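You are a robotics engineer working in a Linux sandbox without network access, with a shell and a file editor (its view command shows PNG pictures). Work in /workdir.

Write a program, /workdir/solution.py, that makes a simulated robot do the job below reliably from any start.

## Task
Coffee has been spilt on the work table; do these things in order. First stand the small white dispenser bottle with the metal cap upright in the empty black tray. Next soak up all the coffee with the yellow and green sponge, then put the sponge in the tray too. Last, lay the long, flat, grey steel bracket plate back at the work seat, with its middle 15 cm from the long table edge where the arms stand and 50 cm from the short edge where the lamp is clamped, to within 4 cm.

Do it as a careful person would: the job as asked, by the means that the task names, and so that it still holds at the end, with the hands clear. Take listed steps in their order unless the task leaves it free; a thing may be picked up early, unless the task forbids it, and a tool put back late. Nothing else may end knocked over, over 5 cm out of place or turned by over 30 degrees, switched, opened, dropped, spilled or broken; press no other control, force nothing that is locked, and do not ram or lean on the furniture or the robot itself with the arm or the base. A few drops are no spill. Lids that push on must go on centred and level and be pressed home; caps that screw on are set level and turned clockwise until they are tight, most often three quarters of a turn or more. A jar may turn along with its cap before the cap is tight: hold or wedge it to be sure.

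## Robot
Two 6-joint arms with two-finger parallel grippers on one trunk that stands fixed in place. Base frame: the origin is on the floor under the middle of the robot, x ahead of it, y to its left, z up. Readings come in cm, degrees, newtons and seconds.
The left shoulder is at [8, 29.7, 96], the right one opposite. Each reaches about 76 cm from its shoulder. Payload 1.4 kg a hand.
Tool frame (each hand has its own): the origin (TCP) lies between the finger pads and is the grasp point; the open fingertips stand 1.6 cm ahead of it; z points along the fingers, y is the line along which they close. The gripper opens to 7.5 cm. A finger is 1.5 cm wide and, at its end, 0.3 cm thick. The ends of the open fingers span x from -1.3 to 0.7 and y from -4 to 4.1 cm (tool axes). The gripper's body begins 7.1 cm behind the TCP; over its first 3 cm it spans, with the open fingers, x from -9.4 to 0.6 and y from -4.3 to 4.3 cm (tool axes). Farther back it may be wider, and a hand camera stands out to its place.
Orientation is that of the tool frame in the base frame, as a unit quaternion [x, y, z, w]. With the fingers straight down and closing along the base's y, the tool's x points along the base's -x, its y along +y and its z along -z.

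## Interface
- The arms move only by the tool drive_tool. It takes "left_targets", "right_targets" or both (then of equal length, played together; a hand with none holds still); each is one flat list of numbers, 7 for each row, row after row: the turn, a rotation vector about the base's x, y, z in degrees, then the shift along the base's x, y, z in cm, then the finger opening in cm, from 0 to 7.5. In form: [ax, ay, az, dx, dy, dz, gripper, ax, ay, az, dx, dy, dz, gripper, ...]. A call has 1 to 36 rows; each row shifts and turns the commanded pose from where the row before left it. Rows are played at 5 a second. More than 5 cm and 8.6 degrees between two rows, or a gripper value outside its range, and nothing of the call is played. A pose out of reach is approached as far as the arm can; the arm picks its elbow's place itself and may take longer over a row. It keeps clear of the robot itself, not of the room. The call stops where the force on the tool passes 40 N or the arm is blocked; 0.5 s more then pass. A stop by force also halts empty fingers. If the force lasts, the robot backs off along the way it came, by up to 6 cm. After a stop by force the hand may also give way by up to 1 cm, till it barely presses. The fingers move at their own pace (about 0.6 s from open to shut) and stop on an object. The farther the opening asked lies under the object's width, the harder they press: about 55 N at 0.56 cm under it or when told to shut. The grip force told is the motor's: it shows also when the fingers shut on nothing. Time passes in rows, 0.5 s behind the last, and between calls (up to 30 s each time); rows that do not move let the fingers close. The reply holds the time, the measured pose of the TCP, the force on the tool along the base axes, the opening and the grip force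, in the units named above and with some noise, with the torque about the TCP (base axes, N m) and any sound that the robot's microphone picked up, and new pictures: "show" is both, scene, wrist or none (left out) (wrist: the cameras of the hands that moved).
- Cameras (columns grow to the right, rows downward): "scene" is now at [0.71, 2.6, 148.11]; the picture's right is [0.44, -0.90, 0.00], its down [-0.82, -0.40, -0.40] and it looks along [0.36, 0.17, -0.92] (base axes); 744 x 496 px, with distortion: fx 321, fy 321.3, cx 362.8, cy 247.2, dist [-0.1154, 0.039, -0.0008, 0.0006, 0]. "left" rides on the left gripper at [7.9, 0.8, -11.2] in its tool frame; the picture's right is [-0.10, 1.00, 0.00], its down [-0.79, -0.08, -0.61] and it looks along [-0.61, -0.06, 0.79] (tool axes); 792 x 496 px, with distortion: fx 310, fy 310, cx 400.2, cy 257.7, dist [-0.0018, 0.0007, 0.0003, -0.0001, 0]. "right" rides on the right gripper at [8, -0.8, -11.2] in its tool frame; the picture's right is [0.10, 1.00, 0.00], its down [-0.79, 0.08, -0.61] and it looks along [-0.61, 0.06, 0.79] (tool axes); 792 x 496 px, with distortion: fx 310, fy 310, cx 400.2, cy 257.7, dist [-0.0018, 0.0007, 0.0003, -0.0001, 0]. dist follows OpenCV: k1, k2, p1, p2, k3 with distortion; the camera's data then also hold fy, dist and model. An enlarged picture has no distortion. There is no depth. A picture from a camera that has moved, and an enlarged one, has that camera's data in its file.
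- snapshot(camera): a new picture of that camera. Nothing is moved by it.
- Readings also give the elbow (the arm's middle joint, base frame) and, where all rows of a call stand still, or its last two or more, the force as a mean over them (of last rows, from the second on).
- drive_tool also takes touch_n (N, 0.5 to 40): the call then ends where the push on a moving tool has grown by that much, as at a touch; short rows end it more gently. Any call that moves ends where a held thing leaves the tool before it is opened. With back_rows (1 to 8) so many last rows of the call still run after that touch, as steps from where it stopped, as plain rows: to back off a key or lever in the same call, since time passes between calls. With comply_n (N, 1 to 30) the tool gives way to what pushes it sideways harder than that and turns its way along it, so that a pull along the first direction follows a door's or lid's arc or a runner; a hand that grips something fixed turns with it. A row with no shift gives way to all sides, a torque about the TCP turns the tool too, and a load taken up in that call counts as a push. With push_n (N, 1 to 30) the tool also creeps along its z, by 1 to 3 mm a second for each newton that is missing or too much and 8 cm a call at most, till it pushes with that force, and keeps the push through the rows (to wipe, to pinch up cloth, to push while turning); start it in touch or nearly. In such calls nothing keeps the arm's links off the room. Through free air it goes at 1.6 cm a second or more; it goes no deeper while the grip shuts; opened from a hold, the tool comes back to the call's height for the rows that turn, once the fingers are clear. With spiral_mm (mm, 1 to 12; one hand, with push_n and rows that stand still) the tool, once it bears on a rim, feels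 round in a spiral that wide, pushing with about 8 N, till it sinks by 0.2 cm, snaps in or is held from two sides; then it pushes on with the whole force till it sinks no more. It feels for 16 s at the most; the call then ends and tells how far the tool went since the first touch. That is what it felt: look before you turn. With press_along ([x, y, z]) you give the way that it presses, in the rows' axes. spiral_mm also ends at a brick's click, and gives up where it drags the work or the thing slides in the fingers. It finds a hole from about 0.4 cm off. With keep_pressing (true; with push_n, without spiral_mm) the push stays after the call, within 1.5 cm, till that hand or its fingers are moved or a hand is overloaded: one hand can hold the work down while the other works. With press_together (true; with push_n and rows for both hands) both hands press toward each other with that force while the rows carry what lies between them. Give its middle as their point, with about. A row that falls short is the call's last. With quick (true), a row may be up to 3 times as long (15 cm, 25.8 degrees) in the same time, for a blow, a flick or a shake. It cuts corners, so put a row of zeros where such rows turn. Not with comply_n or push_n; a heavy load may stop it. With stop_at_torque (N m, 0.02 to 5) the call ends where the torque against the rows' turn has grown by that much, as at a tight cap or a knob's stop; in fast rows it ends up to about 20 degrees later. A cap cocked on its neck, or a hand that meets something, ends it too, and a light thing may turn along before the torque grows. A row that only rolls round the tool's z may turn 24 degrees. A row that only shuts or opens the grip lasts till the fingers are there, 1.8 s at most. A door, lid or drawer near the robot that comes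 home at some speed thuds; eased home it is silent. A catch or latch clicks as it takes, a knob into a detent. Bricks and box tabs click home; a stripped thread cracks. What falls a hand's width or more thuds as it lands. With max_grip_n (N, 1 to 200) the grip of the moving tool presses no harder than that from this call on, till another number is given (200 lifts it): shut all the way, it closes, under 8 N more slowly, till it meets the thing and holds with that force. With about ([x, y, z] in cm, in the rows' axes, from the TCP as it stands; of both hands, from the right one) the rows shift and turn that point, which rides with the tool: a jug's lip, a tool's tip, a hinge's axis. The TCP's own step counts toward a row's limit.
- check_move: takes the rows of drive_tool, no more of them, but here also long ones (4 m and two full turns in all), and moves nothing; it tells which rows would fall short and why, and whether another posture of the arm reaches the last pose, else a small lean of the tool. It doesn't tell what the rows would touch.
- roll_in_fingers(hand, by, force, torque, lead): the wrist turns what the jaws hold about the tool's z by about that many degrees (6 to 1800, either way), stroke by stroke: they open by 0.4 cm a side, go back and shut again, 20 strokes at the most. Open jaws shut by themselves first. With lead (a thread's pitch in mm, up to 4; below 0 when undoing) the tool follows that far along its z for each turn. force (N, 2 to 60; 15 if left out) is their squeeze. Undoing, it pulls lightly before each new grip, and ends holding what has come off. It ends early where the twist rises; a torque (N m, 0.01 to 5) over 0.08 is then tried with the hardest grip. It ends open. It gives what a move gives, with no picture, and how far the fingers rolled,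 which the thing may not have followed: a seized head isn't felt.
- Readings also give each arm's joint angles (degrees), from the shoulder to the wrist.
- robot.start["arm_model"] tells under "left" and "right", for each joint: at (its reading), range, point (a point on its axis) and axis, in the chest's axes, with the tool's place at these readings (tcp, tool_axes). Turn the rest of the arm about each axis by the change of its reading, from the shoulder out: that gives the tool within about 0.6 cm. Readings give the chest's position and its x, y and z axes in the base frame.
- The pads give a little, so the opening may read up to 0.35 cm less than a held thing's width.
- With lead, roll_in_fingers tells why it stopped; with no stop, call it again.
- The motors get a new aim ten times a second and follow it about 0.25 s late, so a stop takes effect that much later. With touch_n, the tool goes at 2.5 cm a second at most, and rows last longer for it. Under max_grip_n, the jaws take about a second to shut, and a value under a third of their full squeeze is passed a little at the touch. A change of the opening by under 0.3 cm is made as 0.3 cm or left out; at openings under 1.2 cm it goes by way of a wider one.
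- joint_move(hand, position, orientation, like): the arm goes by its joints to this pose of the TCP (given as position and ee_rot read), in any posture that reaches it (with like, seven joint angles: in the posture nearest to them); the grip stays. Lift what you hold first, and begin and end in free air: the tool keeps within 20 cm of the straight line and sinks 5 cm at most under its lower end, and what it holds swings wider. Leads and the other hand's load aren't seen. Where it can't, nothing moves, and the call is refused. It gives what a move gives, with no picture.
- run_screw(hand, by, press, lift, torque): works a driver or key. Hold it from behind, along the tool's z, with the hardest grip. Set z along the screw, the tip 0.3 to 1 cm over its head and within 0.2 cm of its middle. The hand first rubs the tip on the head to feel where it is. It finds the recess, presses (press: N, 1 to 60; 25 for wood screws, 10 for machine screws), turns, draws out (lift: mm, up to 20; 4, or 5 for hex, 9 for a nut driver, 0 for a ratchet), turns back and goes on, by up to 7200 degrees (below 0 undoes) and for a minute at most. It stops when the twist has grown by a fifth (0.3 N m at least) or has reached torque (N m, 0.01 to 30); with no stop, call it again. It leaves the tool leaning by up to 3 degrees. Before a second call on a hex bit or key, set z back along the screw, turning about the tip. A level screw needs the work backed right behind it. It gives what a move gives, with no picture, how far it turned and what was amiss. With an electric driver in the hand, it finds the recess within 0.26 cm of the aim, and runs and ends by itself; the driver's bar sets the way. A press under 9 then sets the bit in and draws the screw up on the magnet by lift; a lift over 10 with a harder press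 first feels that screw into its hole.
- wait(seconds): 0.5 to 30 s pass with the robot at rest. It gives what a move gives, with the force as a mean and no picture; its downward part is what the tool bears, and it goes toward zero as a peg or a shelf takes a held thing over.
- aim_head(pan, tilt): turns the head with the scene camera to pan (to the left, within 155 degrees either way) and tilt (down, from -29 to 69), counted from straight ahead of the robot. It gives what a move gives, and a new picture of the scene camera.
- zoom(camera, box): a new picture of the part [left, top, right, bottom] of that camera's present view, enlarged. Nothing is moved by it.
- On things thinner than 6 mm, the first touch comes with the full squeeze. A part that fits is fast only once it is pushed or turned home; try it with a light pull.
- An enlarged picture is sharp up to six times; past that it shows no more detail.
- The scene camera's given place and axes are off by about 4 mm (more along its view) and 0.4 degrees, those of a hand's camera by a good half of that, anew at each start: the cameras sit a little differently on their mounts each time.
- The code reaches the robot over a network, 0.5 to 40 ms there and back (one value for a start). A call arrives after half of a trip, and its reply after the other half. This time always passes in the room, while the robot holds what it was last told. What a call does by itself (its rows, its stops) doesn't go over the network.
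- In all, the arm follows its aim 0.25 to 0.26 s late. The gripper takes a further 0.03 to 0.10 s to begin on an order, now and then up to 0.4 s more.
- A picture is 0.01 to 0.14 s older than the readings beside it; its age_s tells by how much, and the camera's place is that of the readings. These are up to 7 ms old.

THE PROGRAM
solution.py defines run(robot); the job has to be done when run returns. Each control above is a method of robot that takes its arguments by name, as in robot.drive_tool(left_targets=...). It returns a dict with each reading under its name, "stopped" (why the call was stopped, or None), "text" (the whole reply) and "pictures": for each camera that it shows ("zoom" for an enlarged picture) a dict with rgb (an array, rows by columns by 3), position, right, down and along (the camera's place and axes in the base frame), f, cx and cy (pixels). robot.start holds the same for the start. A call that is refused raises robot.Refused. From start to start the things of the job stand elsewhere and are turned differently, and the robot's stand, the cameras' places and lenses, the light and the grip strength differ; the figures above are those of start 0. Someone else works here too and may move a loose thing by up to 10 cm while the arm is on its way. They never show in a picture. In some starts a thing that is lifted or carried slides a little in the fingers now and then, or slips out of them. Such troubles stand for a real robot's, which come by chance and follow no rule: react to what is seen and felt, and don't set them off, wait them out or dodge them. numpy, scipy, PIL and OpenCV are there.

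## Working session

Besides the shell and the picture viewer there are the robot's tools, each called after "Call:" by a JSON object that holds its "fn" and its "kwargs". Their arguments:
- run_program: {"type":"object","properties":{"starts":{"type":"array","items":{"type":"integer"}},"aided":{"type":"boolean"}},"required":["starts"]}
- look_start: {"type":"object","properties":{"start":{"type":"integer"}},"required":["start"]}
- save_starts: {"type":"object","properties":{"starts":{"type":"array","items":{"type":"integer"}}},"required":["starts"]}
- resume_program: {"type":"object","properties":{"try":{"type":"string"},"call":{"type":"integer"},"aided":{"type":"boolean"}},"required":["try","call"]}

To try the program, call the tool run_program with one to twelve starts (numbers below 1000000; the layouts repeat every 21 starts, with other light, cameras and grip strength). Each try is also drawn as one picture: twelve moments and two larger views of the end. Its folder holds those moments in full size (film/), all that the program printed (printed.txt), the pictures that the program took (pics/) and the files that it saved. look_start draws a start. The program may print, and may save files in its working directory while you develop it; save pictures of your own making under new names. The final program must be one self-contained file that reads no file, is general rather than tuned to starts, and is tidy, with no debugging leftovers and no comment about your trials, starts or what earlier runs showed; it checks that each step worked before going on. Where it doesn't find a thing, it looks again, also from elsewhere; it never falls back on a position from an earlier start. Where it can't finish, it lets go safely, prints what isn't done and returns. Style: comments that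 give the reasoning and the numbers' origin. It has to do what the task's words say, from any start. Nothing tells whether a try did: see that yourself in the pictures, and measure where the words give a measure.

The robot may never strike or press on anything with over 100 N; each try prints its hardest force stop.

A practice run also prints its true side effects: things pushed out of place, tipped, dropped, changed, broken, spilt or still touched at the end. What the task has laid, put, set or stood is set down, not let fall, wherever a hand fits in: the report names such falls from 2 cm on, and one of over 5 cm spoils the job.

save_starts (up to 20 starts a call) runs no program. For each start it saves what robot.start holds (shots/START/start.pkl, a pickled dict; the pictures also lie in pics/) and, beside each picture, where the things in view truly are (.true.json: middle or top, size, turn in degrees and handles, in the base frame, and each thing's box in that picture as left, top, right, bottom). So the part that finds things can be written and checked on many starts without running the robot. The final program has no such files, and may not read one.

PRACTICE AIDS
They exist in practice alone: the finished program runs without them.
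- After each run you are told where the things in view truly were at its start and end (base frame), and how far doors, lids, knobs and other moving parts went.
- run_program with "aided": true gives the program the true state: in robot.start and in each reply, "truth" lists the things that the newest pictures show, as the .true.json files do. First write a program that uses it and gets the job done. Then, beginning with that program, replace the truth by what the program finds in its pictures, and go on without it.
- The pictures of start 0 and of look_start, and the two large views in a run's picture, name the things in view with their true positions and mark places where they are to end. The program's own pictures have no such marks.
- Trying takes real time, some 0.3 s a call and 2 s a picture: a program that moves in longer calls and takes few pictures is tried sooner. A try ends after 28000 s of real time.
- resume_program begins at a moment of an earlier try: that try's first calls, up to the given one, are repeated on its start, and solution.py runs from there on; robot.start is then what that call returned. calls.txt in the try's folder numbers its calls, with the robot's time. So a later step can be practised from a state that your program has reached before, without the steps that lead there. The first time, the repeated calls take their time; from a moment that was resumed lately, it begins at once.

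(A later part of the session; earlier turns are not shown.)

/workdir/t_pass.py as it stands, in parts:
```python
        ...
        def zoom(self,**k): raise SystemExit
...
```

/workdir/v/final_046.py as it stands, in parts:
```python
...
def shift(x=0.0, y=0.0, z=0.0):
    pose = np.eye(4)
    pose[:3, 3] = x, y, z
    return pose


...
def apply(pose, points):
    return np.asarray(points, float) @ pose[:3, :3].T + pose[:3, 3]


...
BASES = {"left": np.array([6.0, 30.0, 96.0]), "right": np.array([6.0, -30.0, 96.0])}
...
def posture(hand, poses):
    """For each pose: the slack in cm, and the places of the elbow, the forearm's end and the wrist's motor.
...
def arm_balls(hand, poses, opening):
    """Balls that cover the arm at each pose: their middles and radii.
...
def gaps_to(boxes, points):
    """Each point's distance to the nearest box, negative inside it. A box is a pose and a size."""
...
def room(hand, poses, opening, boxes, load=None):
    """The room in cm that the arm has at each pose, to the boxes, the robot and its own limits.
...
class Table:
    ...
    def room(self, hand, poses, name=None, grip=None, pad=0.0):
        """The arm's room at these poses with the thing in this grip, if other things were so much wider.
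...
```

View /workdir/v/b.png

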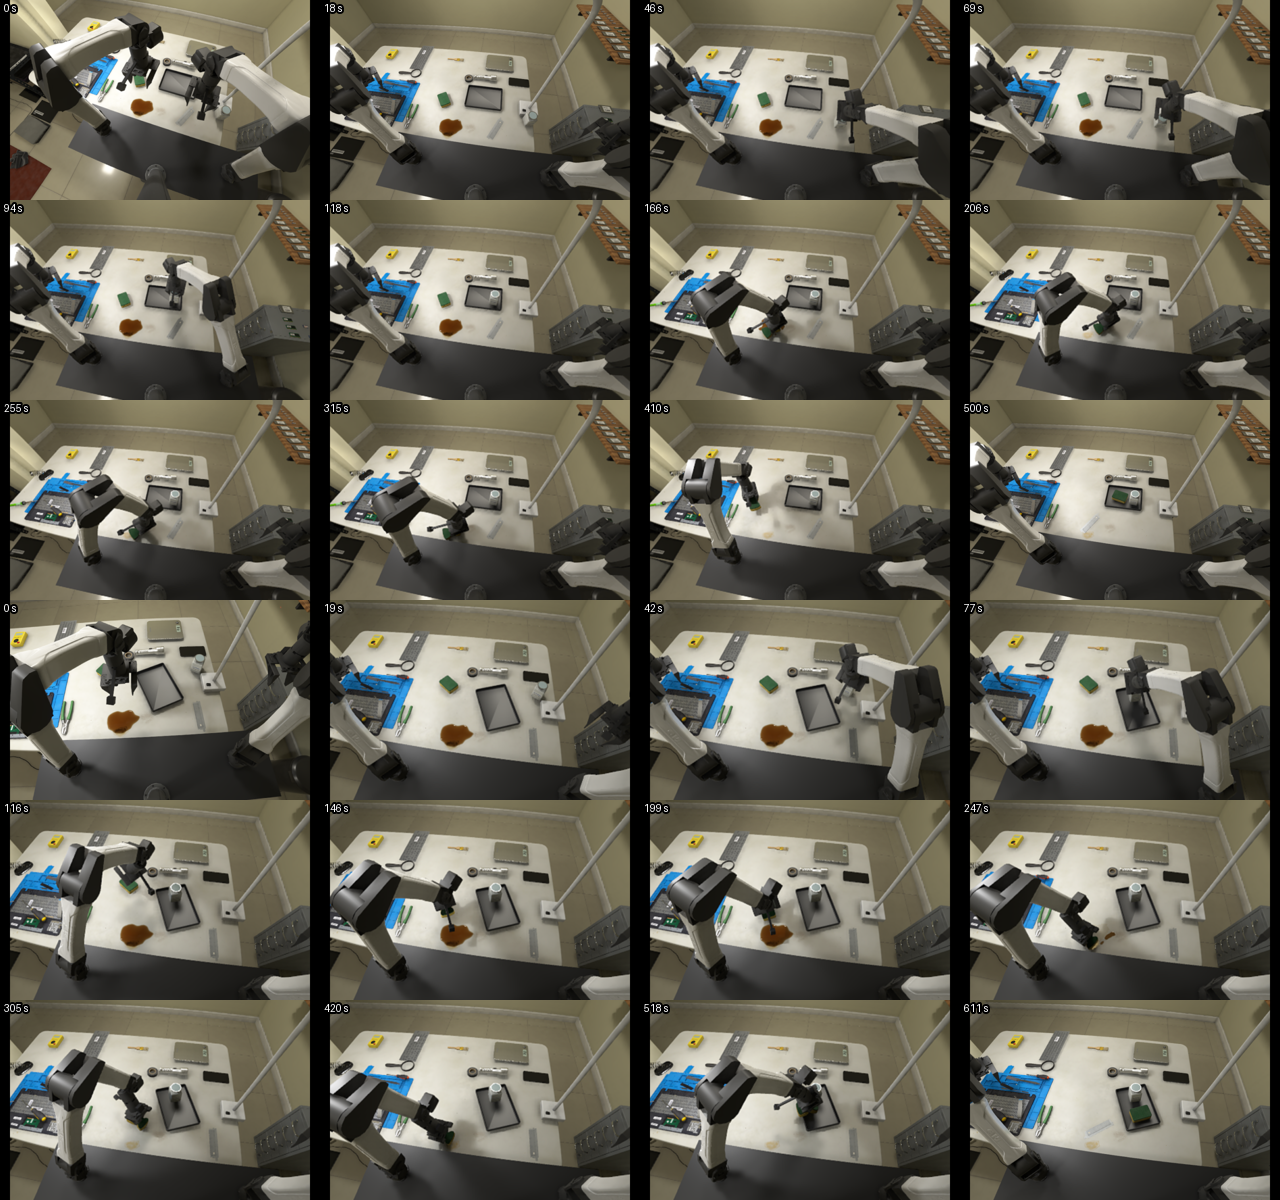

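```bash
cd /workdir && cat > solution.py <<'E'
def run(robot):
    s = robot.start
    print({k: s[k] for k in ("left_position", "left_ee_rot", "left_force", "left_moment", "left_width", "left_gripper_force", "stopped") if k in s})
    r = robot.snapshot(camera="scene")
    t = r.get("truth") or []
    t = t.get("things", t) if isinstance(t, dict) else t
    print([x for x in t if x["name"] == "sponge"])
    robot.snapshot(camera="left")
    robot.zoom(camera="scene", box=[200, 200, 440, 400])
E
```

```text
(no output)
```

Call:
{"fn": "resume_program", "kwargs": {"try": "046_start442", "call": 195, "aided": true}}

```text
start 442: the program ran to its end; ended at 207 s after 3 calls; force stops 0; side effects: sponge is still touched; picture: runs/047_start442/film.png
truly, at the start (base frame, cm): alcohol dispenser middle [50.0, -9.2, 79.6], turned 43.0 degrees; parts tray top [51.0, 15.8, 75.4], turned 100.0 degrees; sponge middle [56.6, 38.0, 76.6]; steel bracket middle [30.9, -11.2, 75.1], turned 73.0 degrees; stained table front top [30.0, 12.0, 75.0], turned -90.0 degrees; lamp switch middle [47.5, -28.6, 78.2], turned to 12.0 degrees (shut -12.0, open 12.0); black parts tray middle [51.0, 15.8, 76.1], turned 100.0 degrees; pliers middle [34.9, 42.8, 75.8], turned -178.0 degrees; keyboard flat lead middle [36.7, 54.6, 77.7], turned to -0.1 degrees (shut -25.0, open 150.0); keyboard flat lead end middle [42.0, 56.4, 78.3], turned to -0.0 degrees (shut -25.0, open 150.0); insulating tape middle [70.0, 26.8, 75.9], turned -90.0 degrees; torch middle [72.0, 14.8, 77.2], turned -90.0 degrees
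truly, at the end (base frame, cm): alcohol dispenser middle [52.8, 10.5, 80.0], turned 10.0 degrees; parts tray top [51.0, 15.8, 75.4], turned 100.0 degrees; sponge middle [28.3, 21.3, 76.8]; steel bracket middle [30.9, -11.2, 75.1], turned 73.0 degrees; stained table front top [30.0, 12.0, 75.0], turned -90.0 degrees; black parts tray middle [51.0, 15.8, 76.1], turned 100.0 degrees; pliers middle [34.9, 42.8, 75.8], turned -178.0 degrees; keyboard flat lead middle [36.7, 54.6, 77.7], turned to -0.1 degrees (shut -25.0, open 150.0); lamp switch middle [47.5, -28.6, 78.2], turned to 12.0 degrees (shut -12.0, open 12.0); insulating tape middle [70.0, 26.8, 75.9], turned -90.0 degrees; torch middle [72.0, 14.8, 77.2], turned -90.0 degrees
truly, parts that move: lamp switch turns from -12 (shut) to 12 (open) degrees: 12 at the start, 12 to 12 on the way, 12 at the end; keyboard flat lead turns from -25 (shut) to 150 (open) degrees: -0.1 at the start, -0.1 to -0.1 on the way, -0.1 at the end; keyboard flat lead end turns from -25 (shut) to 150 (open) degrees: -0 at the start, -0 to -0 on the way, -0 at the end; tweezers arm turns from 0 (shut) to 3 (open) degrees: -0 at the start, -0 to -0 on the way, -0 at the end; kitchen scale tare button slides from 0 (shut) to 2 (open) mm: -0 at the start, -0 to -0 on the way, -0 at the end
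{'left_position': [28.04, 20.99, 76.88], 'left_ee_rot': [0.764, 0.567, -0.197, 0.237], 'left_force': [2.9, -1.0, -0.6], 'left_moment': [0.02, 0.02, 0.05], 'left_width': 4.13, 'left_gripper_force': 7.5, 'stopped': None}
[{'name': 'sponge', 'centre': [28.3, 21.3, 76.8], 'corners': [[32.6, 24.6, 76.1], [26.4, 26.4, 77.7], [24.4, 17.9, 77.7], [30.4, 16.5, 76.0]], 'top_z': 78.9}]
```

Call:
{"fn": "resume_program", "kwargs": {"try": "046_start442", "call": 196, "aided": true}}

```text
start 442: the program ran to its end; ended at 209 s after 3 calls; force stops 0; side effects: sponge is still touched; picture: runs/048_start442/film.png
truly, at the start (base frame, cm): alcohol dispenser middle [50.0, -9.2, 79.6], turned 43.0 degrees; parts tray top [51.0, 15.8, 75.4], turned 100.0 degrees; sponge middle [56.6, 38.0, 76.6]; steel bracket middle [30.9, -11.2, 75.1], turned 73.0 degrees; stained table front top [30.0, 12.0, 75.0], turned -90.0 degrees; lamp switch middle [47.5, -28.6, 78.2], turned to 12.0 degrees (shut -12.0, open 12.0); black parts tray middle [51.0, 15.8, 76.1], turned 100.0 degrees; pliers middle [34.9, 42.8, 75.8], turned -178.0 degrees; keyboard flat lead middle [36.7, 54.6, 77.7], turned to -0.1 degrees (shut -25.0, open 150.0); keyboard flat lead end middle [42.0, 56.4, 78.3], turned to -0.0 degrees (shut -25.0, open 150.0); insulating tape middle [70.0, 26.8, 75.9], turned -90.0 degrees; torch middle [72.0, 14.8, 77.2], turned -90.0 degrees
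truly, at the end (base frame, cm): alcohol dispenser middle [52.8, 10.5, 80.0], turned 10.0 degrees; parts tray top [51.0, 15.8, 75.4], turned 100.0 degrees; sponge middle [27.0, 21.8, 80.9]; steel bracket middle [30.9, -11.2, 75.1], turned 73.0 degrees; stained table front top [30.0, 12.0, 75.0], turned -90.0 degrees; pliers middle [34.9, 42.8, 75.8], turned -178.0 degrees; black parts tray middle [51.0, 15.8, 76.1], turned 100.0 degrees; lamp switch middle [47.5, -28.6, 78.2], turned to 12.0 degrees (shut -12.0, open 12.0); insulating tape middle [70.0, 26.8, 75.9], turned -90.0 degrees
truly, parts that move: lamp switch turns from -12 (shut) to 12 (open) degrees: 12 at the start, 12 to 12 on the way, 12 at the end; keyboard flat lead turns from -25 (shut) to 150 (open) degrees: -0.1 at the start, -0.1 to -0.1 on the way, -0.1 at the end; keyboard flat lead end turns from -25 (shut) to 150 (open) degrees: -0 at the start, -0 to -0 on the way, -0 at the end
{'left_position': [26.83, 21.34, 81.32], 'left_ee_rot': [0.761, 0.574, -0.209, 0.22], 'left_force': [-0.1, 0.5, -3.1], 'left_moment': [-0.07, -0.05, 0.01], 'left_width': 4.13, 'left_gripper_force': 7.4, 'stopped': None}
[{'name': 'sponge', 'centre': [27.0, 21.8, 80.9], 'corners': [[31.2, 25.2, 80.2], [25.0, 26.9, 81.9], [23.2, 18.3, 81.9], [29.2, 17.0, 80.1]], 'top_z': 83.0}]
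```

Call:
{"fn": "resume_program", "kwargs": {"try": "046_start442", "call": 199, "aided": true}}

```text
start 442: the program ran to its end; ended at 212 s after 3 calls; force stops 0; side effects: sponge is still touched; picture: runs/049_start442/film.png
truly, at the start (base frame, cm): alcohol dispenser middle [50.0, -9.2, 79.6], turned 43.0 degrees; parts tray top [51.0, 15.8, 75.4], turned 100.0 degrees; sponge middle [56.6, 38.0, 76.6]; steel bracket middle [30.9, -11.2, 75.1], turned 73.0 degrees; stained table front top [30.0, 12.0, 75.0], turned -90.0 degrees; lamp switch middle [47.5, -28.6, 78.2], turned to 12.0 degrees (shut -12.0, open 12.0); black parts tray middle [51.0, 15.8, 76.1], turned 100.0 degrees; pliers middle [34.9, 42.8, 75.8], turned -178.0 degrees; keyboard flat lead middle [36.7, 54.6, 77.7], turned to -0.1 degrees (shut -25.0, open 150.0); keyboard flat lead end middle [42.0, 56.4, 78.3], turned to -0.0 degrees (shut -25.0, open 150.0); insulating tape middle [70.0, 26.8, 75.9], turned -90.0 degrees; torch middle [72.0, 14.8, 77.2], turned -90.0 degrees
truly, at the end (base frame, cm): alcohol dispenser middle [52.8, 10.5, 80.0], turned 10.0 degrees; parts tray top [51.0, 15.8, 75.4], turned 100.0 degrees; sponge middle [26.1, 21.4, 80.3]; steel bracket middle [30.9, -11.2, 75.1], turned 73.0 degrees; stained table front top [30.0, 12.0, 75.0], turned -90.0 degrees; pliers middle [34.9, 42.8, 75.8], turned -178.0 degrees; black parts tray middle [51.0, 15.8, 76.1], turned 100.0 degrees; lamp switch middle [47.5, -28.6, 78.2], turned to 12.0 degrees (shut -12.0, open 12.0); keyboard flat lead end middle [42.0, 56.4, 78.3], turned to -0.0 degrees (shut -25.0, open 150.0); insulating tape middle [70.0, 26.8, 75.9], turned -90.0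 degrees
truly, parts that move: lamp switch turns from -12 (shut) to 12 (open) degrees: 12 at the start, 12 to 12 on the way, 12 at the end; keyboard flat lead turns from -25 (shut) to 150 (open) degrees: -0.1 at the start, -0.1 to -0.1 on the way, -0.1 at the end; keyboard flat lead end turns from -25 (shut) to 150 (open) degrees: -0 at the start, -0 to -0 on the way, -0 at the end
{'left_position': [25.89, 20.89, 80.67], 'left_ee_rot': [0.76, 0.577, -0.216, 0.21], 'left_force': [1.2, 1.6, -0.1], 'left_moment': [-0.03, 0.03, -0.02], 'left_width': 4.13, 'left_gripper_force': 7.4, 'stopped': None}
[{'name': 'sponge', 'centre': [26.1, 21.4, 80.3], 'corners': [[30.3, 24.8, 79.5], [24.1, 26.4, 81.3], [22.3, 17.9, 81.3], [28.2, 16.5, 79.3]], 'top_z': 82.3}]
```

Call:
{"fn": "resume_program", "kwargs": {"try": "046_start442", "call": 198, "aided": true}}

```text
start 442: the program ran to its end; ended at 210 s after 3 calls; force stops 0; side effects: sponge is still touched; picture: runs/050_start442/film.png
truly, at the start (base frame, cm): alcohol dispenser middle [50.0, -9.2, 79.6], turned 43.0 degrees; parts tray top [51.0, 15.8, 75.4], turned 100.0 degrees; sponge middle [56.6, 38.0, 76.6]; steel bracket middle [30.9, -11.2, 75.1], turned 73.0 degrees; stained table front top [30.0, 12.0, 75.0], turned -90.0 degrees; lamp switch middle [47.5, -28.6, 78.2], turned to 12.0 degrees (shut -12.0, open 12.0); black parts tray middle [51.0, 15.8, 76.1], turned 100.0 degrees; pliers middle [34.9, 42.8, 75.8], turned -178.0 degrees; keyboard flat lead middle [36.7, 54.6, 77.7], turned to -0.1 degrees (shut -25.0, open 150.0); keyboard flat lead end middle [42.0, 56.4, 78.3], turned to -0.0 degrees (shut -25.0, open 150.0); insulating tape middle [70.0, 26.8, 75.9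], turned -90.0 degrees; torch middle [72.0, 14.8, 77.2], turned -90.0 degrees
truly, at the end (base frame, cm): alcohol dispenser middle [52.8, 10.5, 80.0], turned 10.0 degrees; parts tray top [51.0, 15.8, 75.4], turned 100.0 degrees; sponge middle [26.4, 21.9, 80.5]; steel bracket middle [30.9, -11.2, 75.1], turned 73.0 degrees; stained table front top [30.0, 12.0, 75.0], turned -90.0 degrees; pliers middle [34.9, 42.8, 75.8], turned -178.0 degrees; black parts tray middle [51.0, 15.8, 76.1], turned 100.0 degrees; lamp switch middle [47.5, -28.6, 78.2], turned to 12.0 degrees (shut -12.0, open 12.0); insulating tape middle [70.0, 26.8, 75.9], turned -90.0 degrees
truly, parts that move: lamp switch turns from -12 (shut) to 12 (open) degrees: 12 at the start, 12 to 12 on the way, 12 at the end; keyboard flat lead turns from -25 (shut) to 150 (open) degrees: -0.1 at the start, -0.1 to -0.1 on the way, -0.1 at the end; keyboard flat lead end turns from -25 (shut) to 150 (open) degrees: -0 at the start, -0 to -0 on the way, -0 at the end
{'left_position': [26.26, 21.37, 80.92], 'left_ee_rot': [0.76, 0.576, -0.213, 0.212], 'left_force': [1.4, 1.2, 0.8], 'left_moment': [-0.02, 0.05, 0.01], 'left_width': 4.13, 'left_gripper_force': 7.4, 'stopped': None}
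[{'name': 'sponge', 'centre': [26.4, 21.9, 80.5], 'corners': [[30.7, 25.3, 79.8], [24.5, 26.9, 81.5], [22.6, 18.4, 81.5], [28.6, 17.1, 79.6]], 'top_z': 82.6}]
```

```bash
cd /workdir && cp v/final_046.py solution.py && ls runs/049_start442/pics && python3 - <<'E'
import numpy as np, importlib.util
sp=importlib.util.spec_from_file_location('s','v/final_046.py'); s=importlib.util.module_from_spec(sp); sp.loader.exec_module(s)
np.set_printoptions(suppress=True,precision=1,linewidth=160)
for p,q in (((28.04,20.99,76.88),(0.764,0.567,-0.197,0.237)),((26.26,21.37,80.92),(0.76,0.576,-0.213,0.212)),((25.89,20.89,80.67),(0.76,0.577,-0.216,0.21))):
    P=s.shift(*p); P[:3,:3]=s.Rotation.from_quat(q).as_matrix()
    m,r=s.arm_balls('left',P[None],4.1)
    print('tilt',np.degrees(np.arccos(-P[2,2])),'z',P[:3,2],'cam',s.apply(P,[7.9,.8,-11.2]))
    print(' stand',(s.gaps_to([s.STAND],m)-r)[0])
    print(' foot',(np.linalg.norm((m-s.BASES['left'])[...,:2],axis=-1)-7-r)[0,:17])
    print(' slack',s.posture('left',P[None])[0], s.room('left',[P],4.1,[]))
    print(m[0,14:17], m[0,17:21])
E
python3 - <<'E'
from PIL import Image
import glob
f=sorted(glob.glob('/workdir/runs/049_start442/pics/*.png')); print(f)
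ims=[Image.open(x) for x in f[-3:]]
c=Image.new('RGB',(sum(i.width for i in ims),max(i.height for i in ims))); x=0
for i in ims: c.paste(i,(x,0)); x+=i.width
c.save('/workdir/v/b.png')
E
```

```text
229_scene.json
229_scene.png
230_left.json
230_left.png
231_zoom.json
231_zoom.png
tilt 35.89674435937068 z [-0.  -0.6 -0.8] cam [31.4 33.5 81.6]
 stand [12.  11.6 11.7 10.4  8.1  7.3  6.4  5.9  6.  10.3  6.   9.9  8.6 10.7 10.5 10.2 15.3  8.5 14.9 21.4 27.8 34.2 29.9 25.7 21.8 18.2 15.4]
 foot [18.1 17.4 16.8 16.2 14.1 12.9 11.4 11.6 10.2 14.6 10.2 14.5 10.8 10.  14.8 13.9 16.3]
 slack [6.4] [3.2]
[[30.7 34.  81.4]
 [29.4 31.  85. ]
 [33.3 26.6 93.2]] [[  6.   30.   96. ]
 [  8.   29.8 102.4]
 [  9.9  29.5 108.9]
 [ 11.9  29.3 115.3]]
tilt 34.98343810503184 z [-0.1 -0.6 -0.8] cam [29.9 33.7 85.7]
 stand [10.2 10.  10.6 10.1  6.3  5.6  5.4  6.   7.  10.6  8.4 11.4 10.8 13.5  9.4 10.5 17.   8.5 15.1 21.7 28.3 34.9 31.3 27.7 24.2 21.2 18.9]
 foot [16.3 15.7 15.3 14.9 12.3 11.2  9.8 10.2  8.9 13.3  9.1 13.4  9.8  9.2 13.4 12.6 15.5]
 slack [6.5] [4.]
[[29.2 34.3 85.6]
 [28.1 31.2 89.2]
 [32.5 26.6 97. ]] [[  6.   30.   96. ]
 [  6.7  29.9 102.6]
 [  7.5  29.8 109.2]
 [  8.2  29.7 115.8]]
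tilt 35.043040489656406 z [-0.1 -0.6 -0.8] cam [29.5 33.3 85.4]
 stand [ 9.8  9.6 10.2  9.7  5.9  5.3  5.   5.6  6.6 10.2  8.  11.  10.4 13.2  9.  10.1 16.7  8.5 15.1 21.7 28.3 34.9 31.2 27.6 24.1 21.  18.6]
 foot [16.1 15.5 15.1 14.8 12.1 11.1  9.7 10.2  8.7 13.1  9.1 13.4  9.6  9.  13.  12.3 15.3]
 slack [7.1] [3.6]
[[28.9 33.8 85.3]
 [27.8 30.7 88.9]
 [32.2 26.  96.8]] [[  6.   30.   96. ]
 [  6.7  29.9 102.6]
 [  7.5  29.8 109.2]
 [  8.2  29.7 115.8]]
['/workdir/runs/049_start442/pics/229_scene.png', '/workdir/runs/049_start442/pics/230_left.png', '/workdir/runs/049_start442/pics/231_zoom.png']
```

View /workdir/v/b.png

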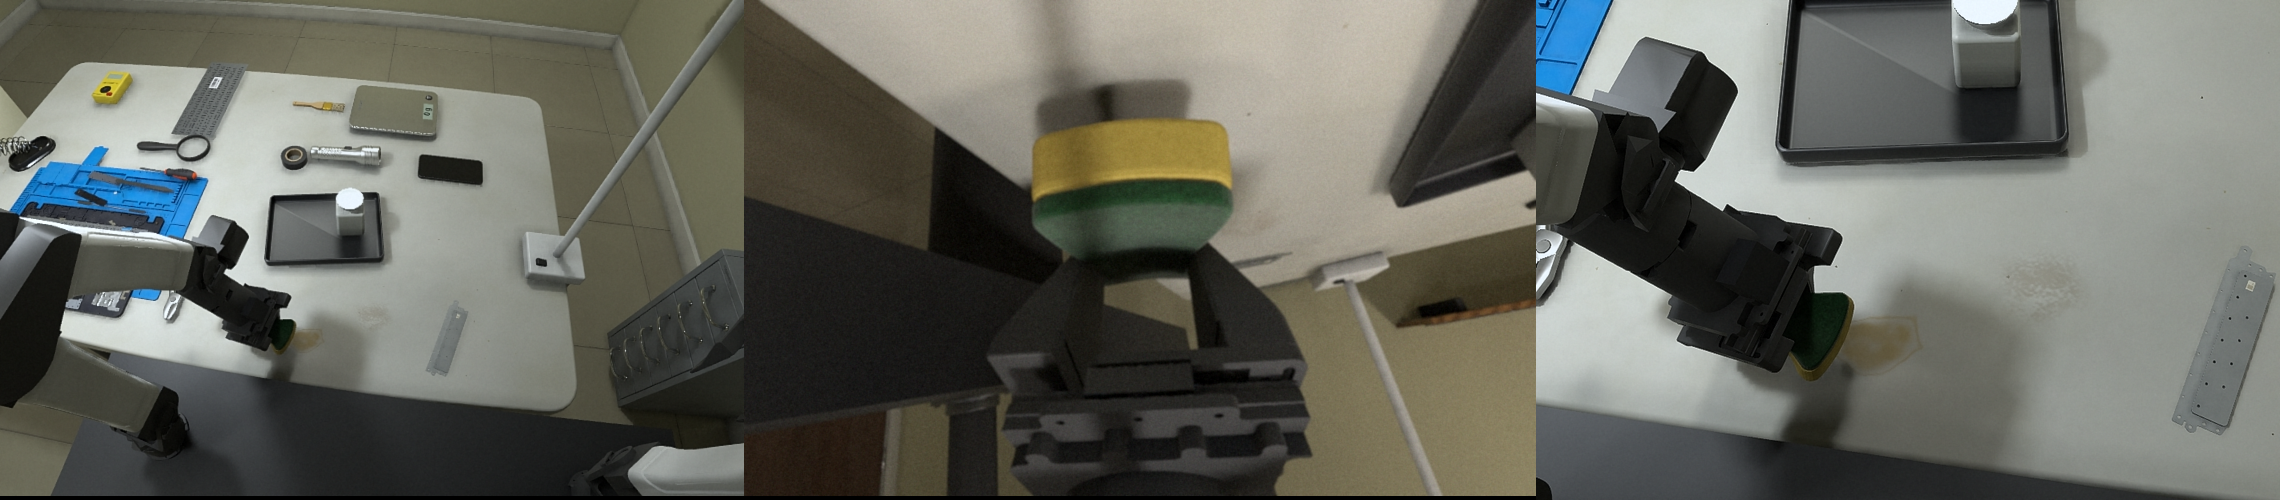

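```bash
cd /workdir && cp runs/049_start442/solution.py solution.py
```

```text
(no output)
```

Call:
{"fn": "resume_program", "kwargs": {"try": "046_start442", "call": 202, "aided": true}}

```text
start 442: the program ran to its end; ended at 216 s after 3 calls; force stops 1, the hardest at 40 N; side effects: sponge is still touched; picture: runs/051_start442/film.png
truly, at the start (base frame, cm): alcohol dispenser middle [50.0, -9.2, 79.6], turned 43.0 degrees; parts tray top [51.0, 15.8, 75.4], turned 100.0 degrees; sponge middle [56.6, 38.0, 76.6]; steel bracket middle [30.9, -11.2, 75.1], turned 73.0 degrees; stained table front top [30.0, 12.0, 75.0], turned -90.0 degrees; lamp switch middle [47.5, -28.6, 78.2], turned to 12.0 degrees (shut -12.0, open 12.0); black parts tray middle [51.0, 15.8, 76.1], turned 100.0 degrees; pliers middle [34.9, 42.8, 75.8], turned -178.0 degrees; keyboard flat lead middle [36.7, 54.6, 77.7], turned to -0.1 degrees (shut -25.0, open 150.0); keyboard flat lead end middle [42.0, 56.4, 78.3], turned to -0.0 degrees (shut -25.0, open 150.0); insulating tape middle [70.0, 26.8, 75.9], turned -90.0 degrees; torch middle [72.0, 14.8, 77.2], turned -90.0 degrees
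truly, at the end (base frame, cm): alcohol dispenser middle [52.8, 10.5, 80.0], turned 10.0 degrees; parts tray top [51.0, 15.8, 75.4], turned 100.0 degrees; sponge middle [26.5, 21.8, 76.7]; steel bracket middle [30.9, -11.2, 75.1], turned 73.0 degrees; stained table front top [30.0, 12.0, 75.0], turned -90.0 degrees; pliers middle [34.9, 42.8, 75.8], turned -178.0 degrees; black parts tray middle [51.0, 15.8, 76.1], turned 100.0 degrees; lamp switch middle [47.5, -28.6, 78.2], turned to 12.0 degrees (shut -12.0, open 12.0); insulating tape middle [70.0, 26.8, 75.9], turned -90.0 degrees
truly, parts that move: lamp switch turns from -12 (shut) to 12 (open) degrees: 12 at the start, 12 to 12 on the way, 12 at the end; keyboard flat lead turns from -25 (shut) to 150 (open) degrees: -0.1 at the start, -0.1 to -0.1 on the way, -0.1 at the end; keyboard flat lead end turns from -25 (shut) to 150 (open) degrees: -0 at the start, -0 to -0 on the way, -0 at the end
{'left_position': [26.33, 21.31, 76.79], 'left_ee_rot': [0.758, 0.578, -0.214, 0.213], 'left_force': [-0.1, 0.4, 0.7], 'left_moment': [0.05, 0.03, 0.0], 'left_width': 4.13, 'left_gripper_force': 7.9, 'stopped': 'stopped in row 3 (left hand): the force on the tool passed its limit at 40 N (the readings are from after the stop); the commanded pose is now the measured one'}
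[{'name': 'sponge', 'centre': [26.5, 21.8, 76.7], 'corners': [[30.7, 25.2, 75.7], [24.6, 26.8, 77.8], [22.7, 18.4, 77.8], [28.5, 16.9, 75.6]], 'top_z': 78.5}]
```

Call:
{"fn": "resume_program", "kwargs": {"try": "046_start442", "call": 201, "aided": true}}

```text
start 442: the program ran to its end; ended at 215 s after 3 calls; force stops 0; side effects: sponge is still touched; picture: runs/052_start442/film.png
truly, at the start (base frame, cm): alcohol dispenser middle [50.0, -9.2, 79.6], turned 43.0 degrees; parts tray top [51.0, 15.8, 75.4], turned 100.0 degrees; sponge middle [56.6, 38.0, 76.6]; steel bracket middle [30.9, -11.2, 75.1], turned 73.0 degrees; stained table front top [30.0, 12.0, 75.0], turned -90.0 degrees; lamp switch middle [47.5, -28.6, 78.2], turned to 12.0 degrees (shut -12.0, open 12.0); black parts tray middle [51.0, 15.8, 76.1], turned 100.0 degrees; pliers middle [34.9, 42.8, 75.8], turned -178.0 degrees; keyboard flat lead middle [36.7, 54.6, 77.7], turned to -0.1 degrees (shut -25.0, open 150.0); keyboard flat lead end middle [42.0, 56.4, 78.3], turned to -0.0 degrees (shut -25.0, open 150.0); insulating tape middle [70.0, 26.8, 75.9], turned -90.0 degrees; torch middle [72.0, 14.8, 77.2], turned -90.0 degrees
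truly, at the end (base frame, cm): alcohol dispenser middle [52.8, 10.5, 80.0], turned 10.0 degrees; parts tray top [51.0, 15.8, 75.4], turned 100.0 degrees; sponge middle [26.5, 21.8, 77.7]; steel bracket middle [30.9, -11.2, 75.1], turned 73.0 degrees; stained table front top [30.0, 12.0, 75.0], turned -90.0 degrees; pliers middle [34.9, 42.8, 75.8], turned -178.0 degrees; black parts tray middle [51.0, 15.8, 76.1], turned 100.0 degrees; lamp switch middle [47.5, -28.6, 78.2], turned to 12.0 degrees (shut -12.0, open 12.0); insulating tape middle [70.0, 26.8, 75.9], turned -90.0 degrees
truly, parts that move: lamp switch turns from -12 (shut) to 12 (open) degrees: 12 at the start, 12 to 12 on the way, 12 at the end; keyboard flat lead turns from -25 (shut) to 150 (open) degrees: -0.1 at the start, -0.1 to -0.1 on the way, -0.1 at the end; keyboard flat lead end turns from -25 (shut) to 150 (open) degrees: -0 at the start, -0 to -0 on the way, -0 at the end
{'left_position': [26.31, 21.34, 78.08], 'left_ee_rot': [0.759, 0.579, -0.211, 0.211], 'left_force': [-3.0, -1.9, 1.3], 'left_moment': [-0.01, 0.0, 0.07], 'left_width': 4.13, 'left_gripper_force': 7.4, 'stopped': None}
[{'name': 'sponge', 'centre': [26.5, 21.7, 77.7], 'corners': [[30.7, 25.2, 76.9], [24.5, 26.8, 78.7], [22.7, 18.2, 78.7], [28.6, 16.9, 76.7]], 'top_z': 79.8}]
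```

```bash
cd /workdir && cp v/final_046.py solution.py
```

```text
(no output)
```

```bash
cd /workdir && cmp solution.py runs/046_start452/solution.py && echo same-as-tested; python3 lint.py; grep -c 'LOG\|truth\|open(' solution.py; python3 - <<'E'
from PIL import Image, ImageDraw
import glob
c=Image.new('RGB',(4*450,3*300))
for k,d in enumerate(sorted(glob.glob('/workdir/runs/046_start*'))):
    i=Image.open(sorted(glob.glob(d+'/film/*.png'))[-1]); w,h=i.size
    i=i.crop((int(w*.25),int(h*.28),int(w*.8),int(h*.83))).resize((450,300)); ImageDraw.Draw(i).text((4,4),d[-3:],fill='red')
    c.paste(i,(k%4*450,k//4*300))
c.save('/workdir/v/b.png')
E
```

```text
same-as-tested
undefined set()
0
```

View /workdir/v/b.png

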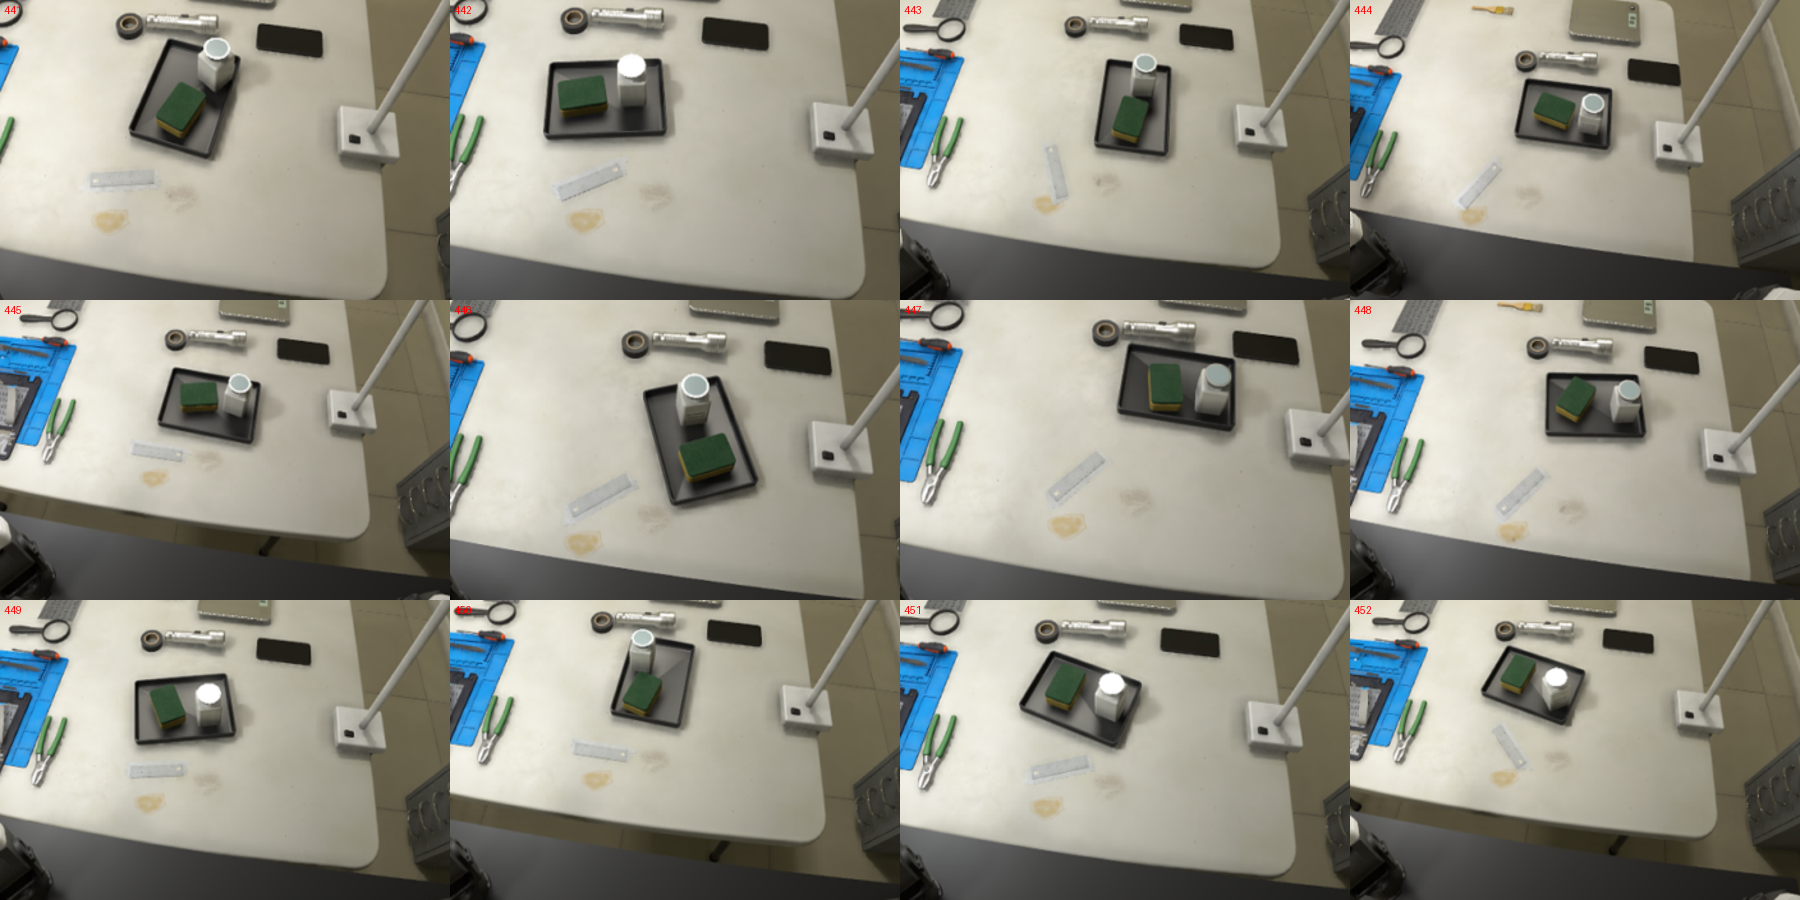

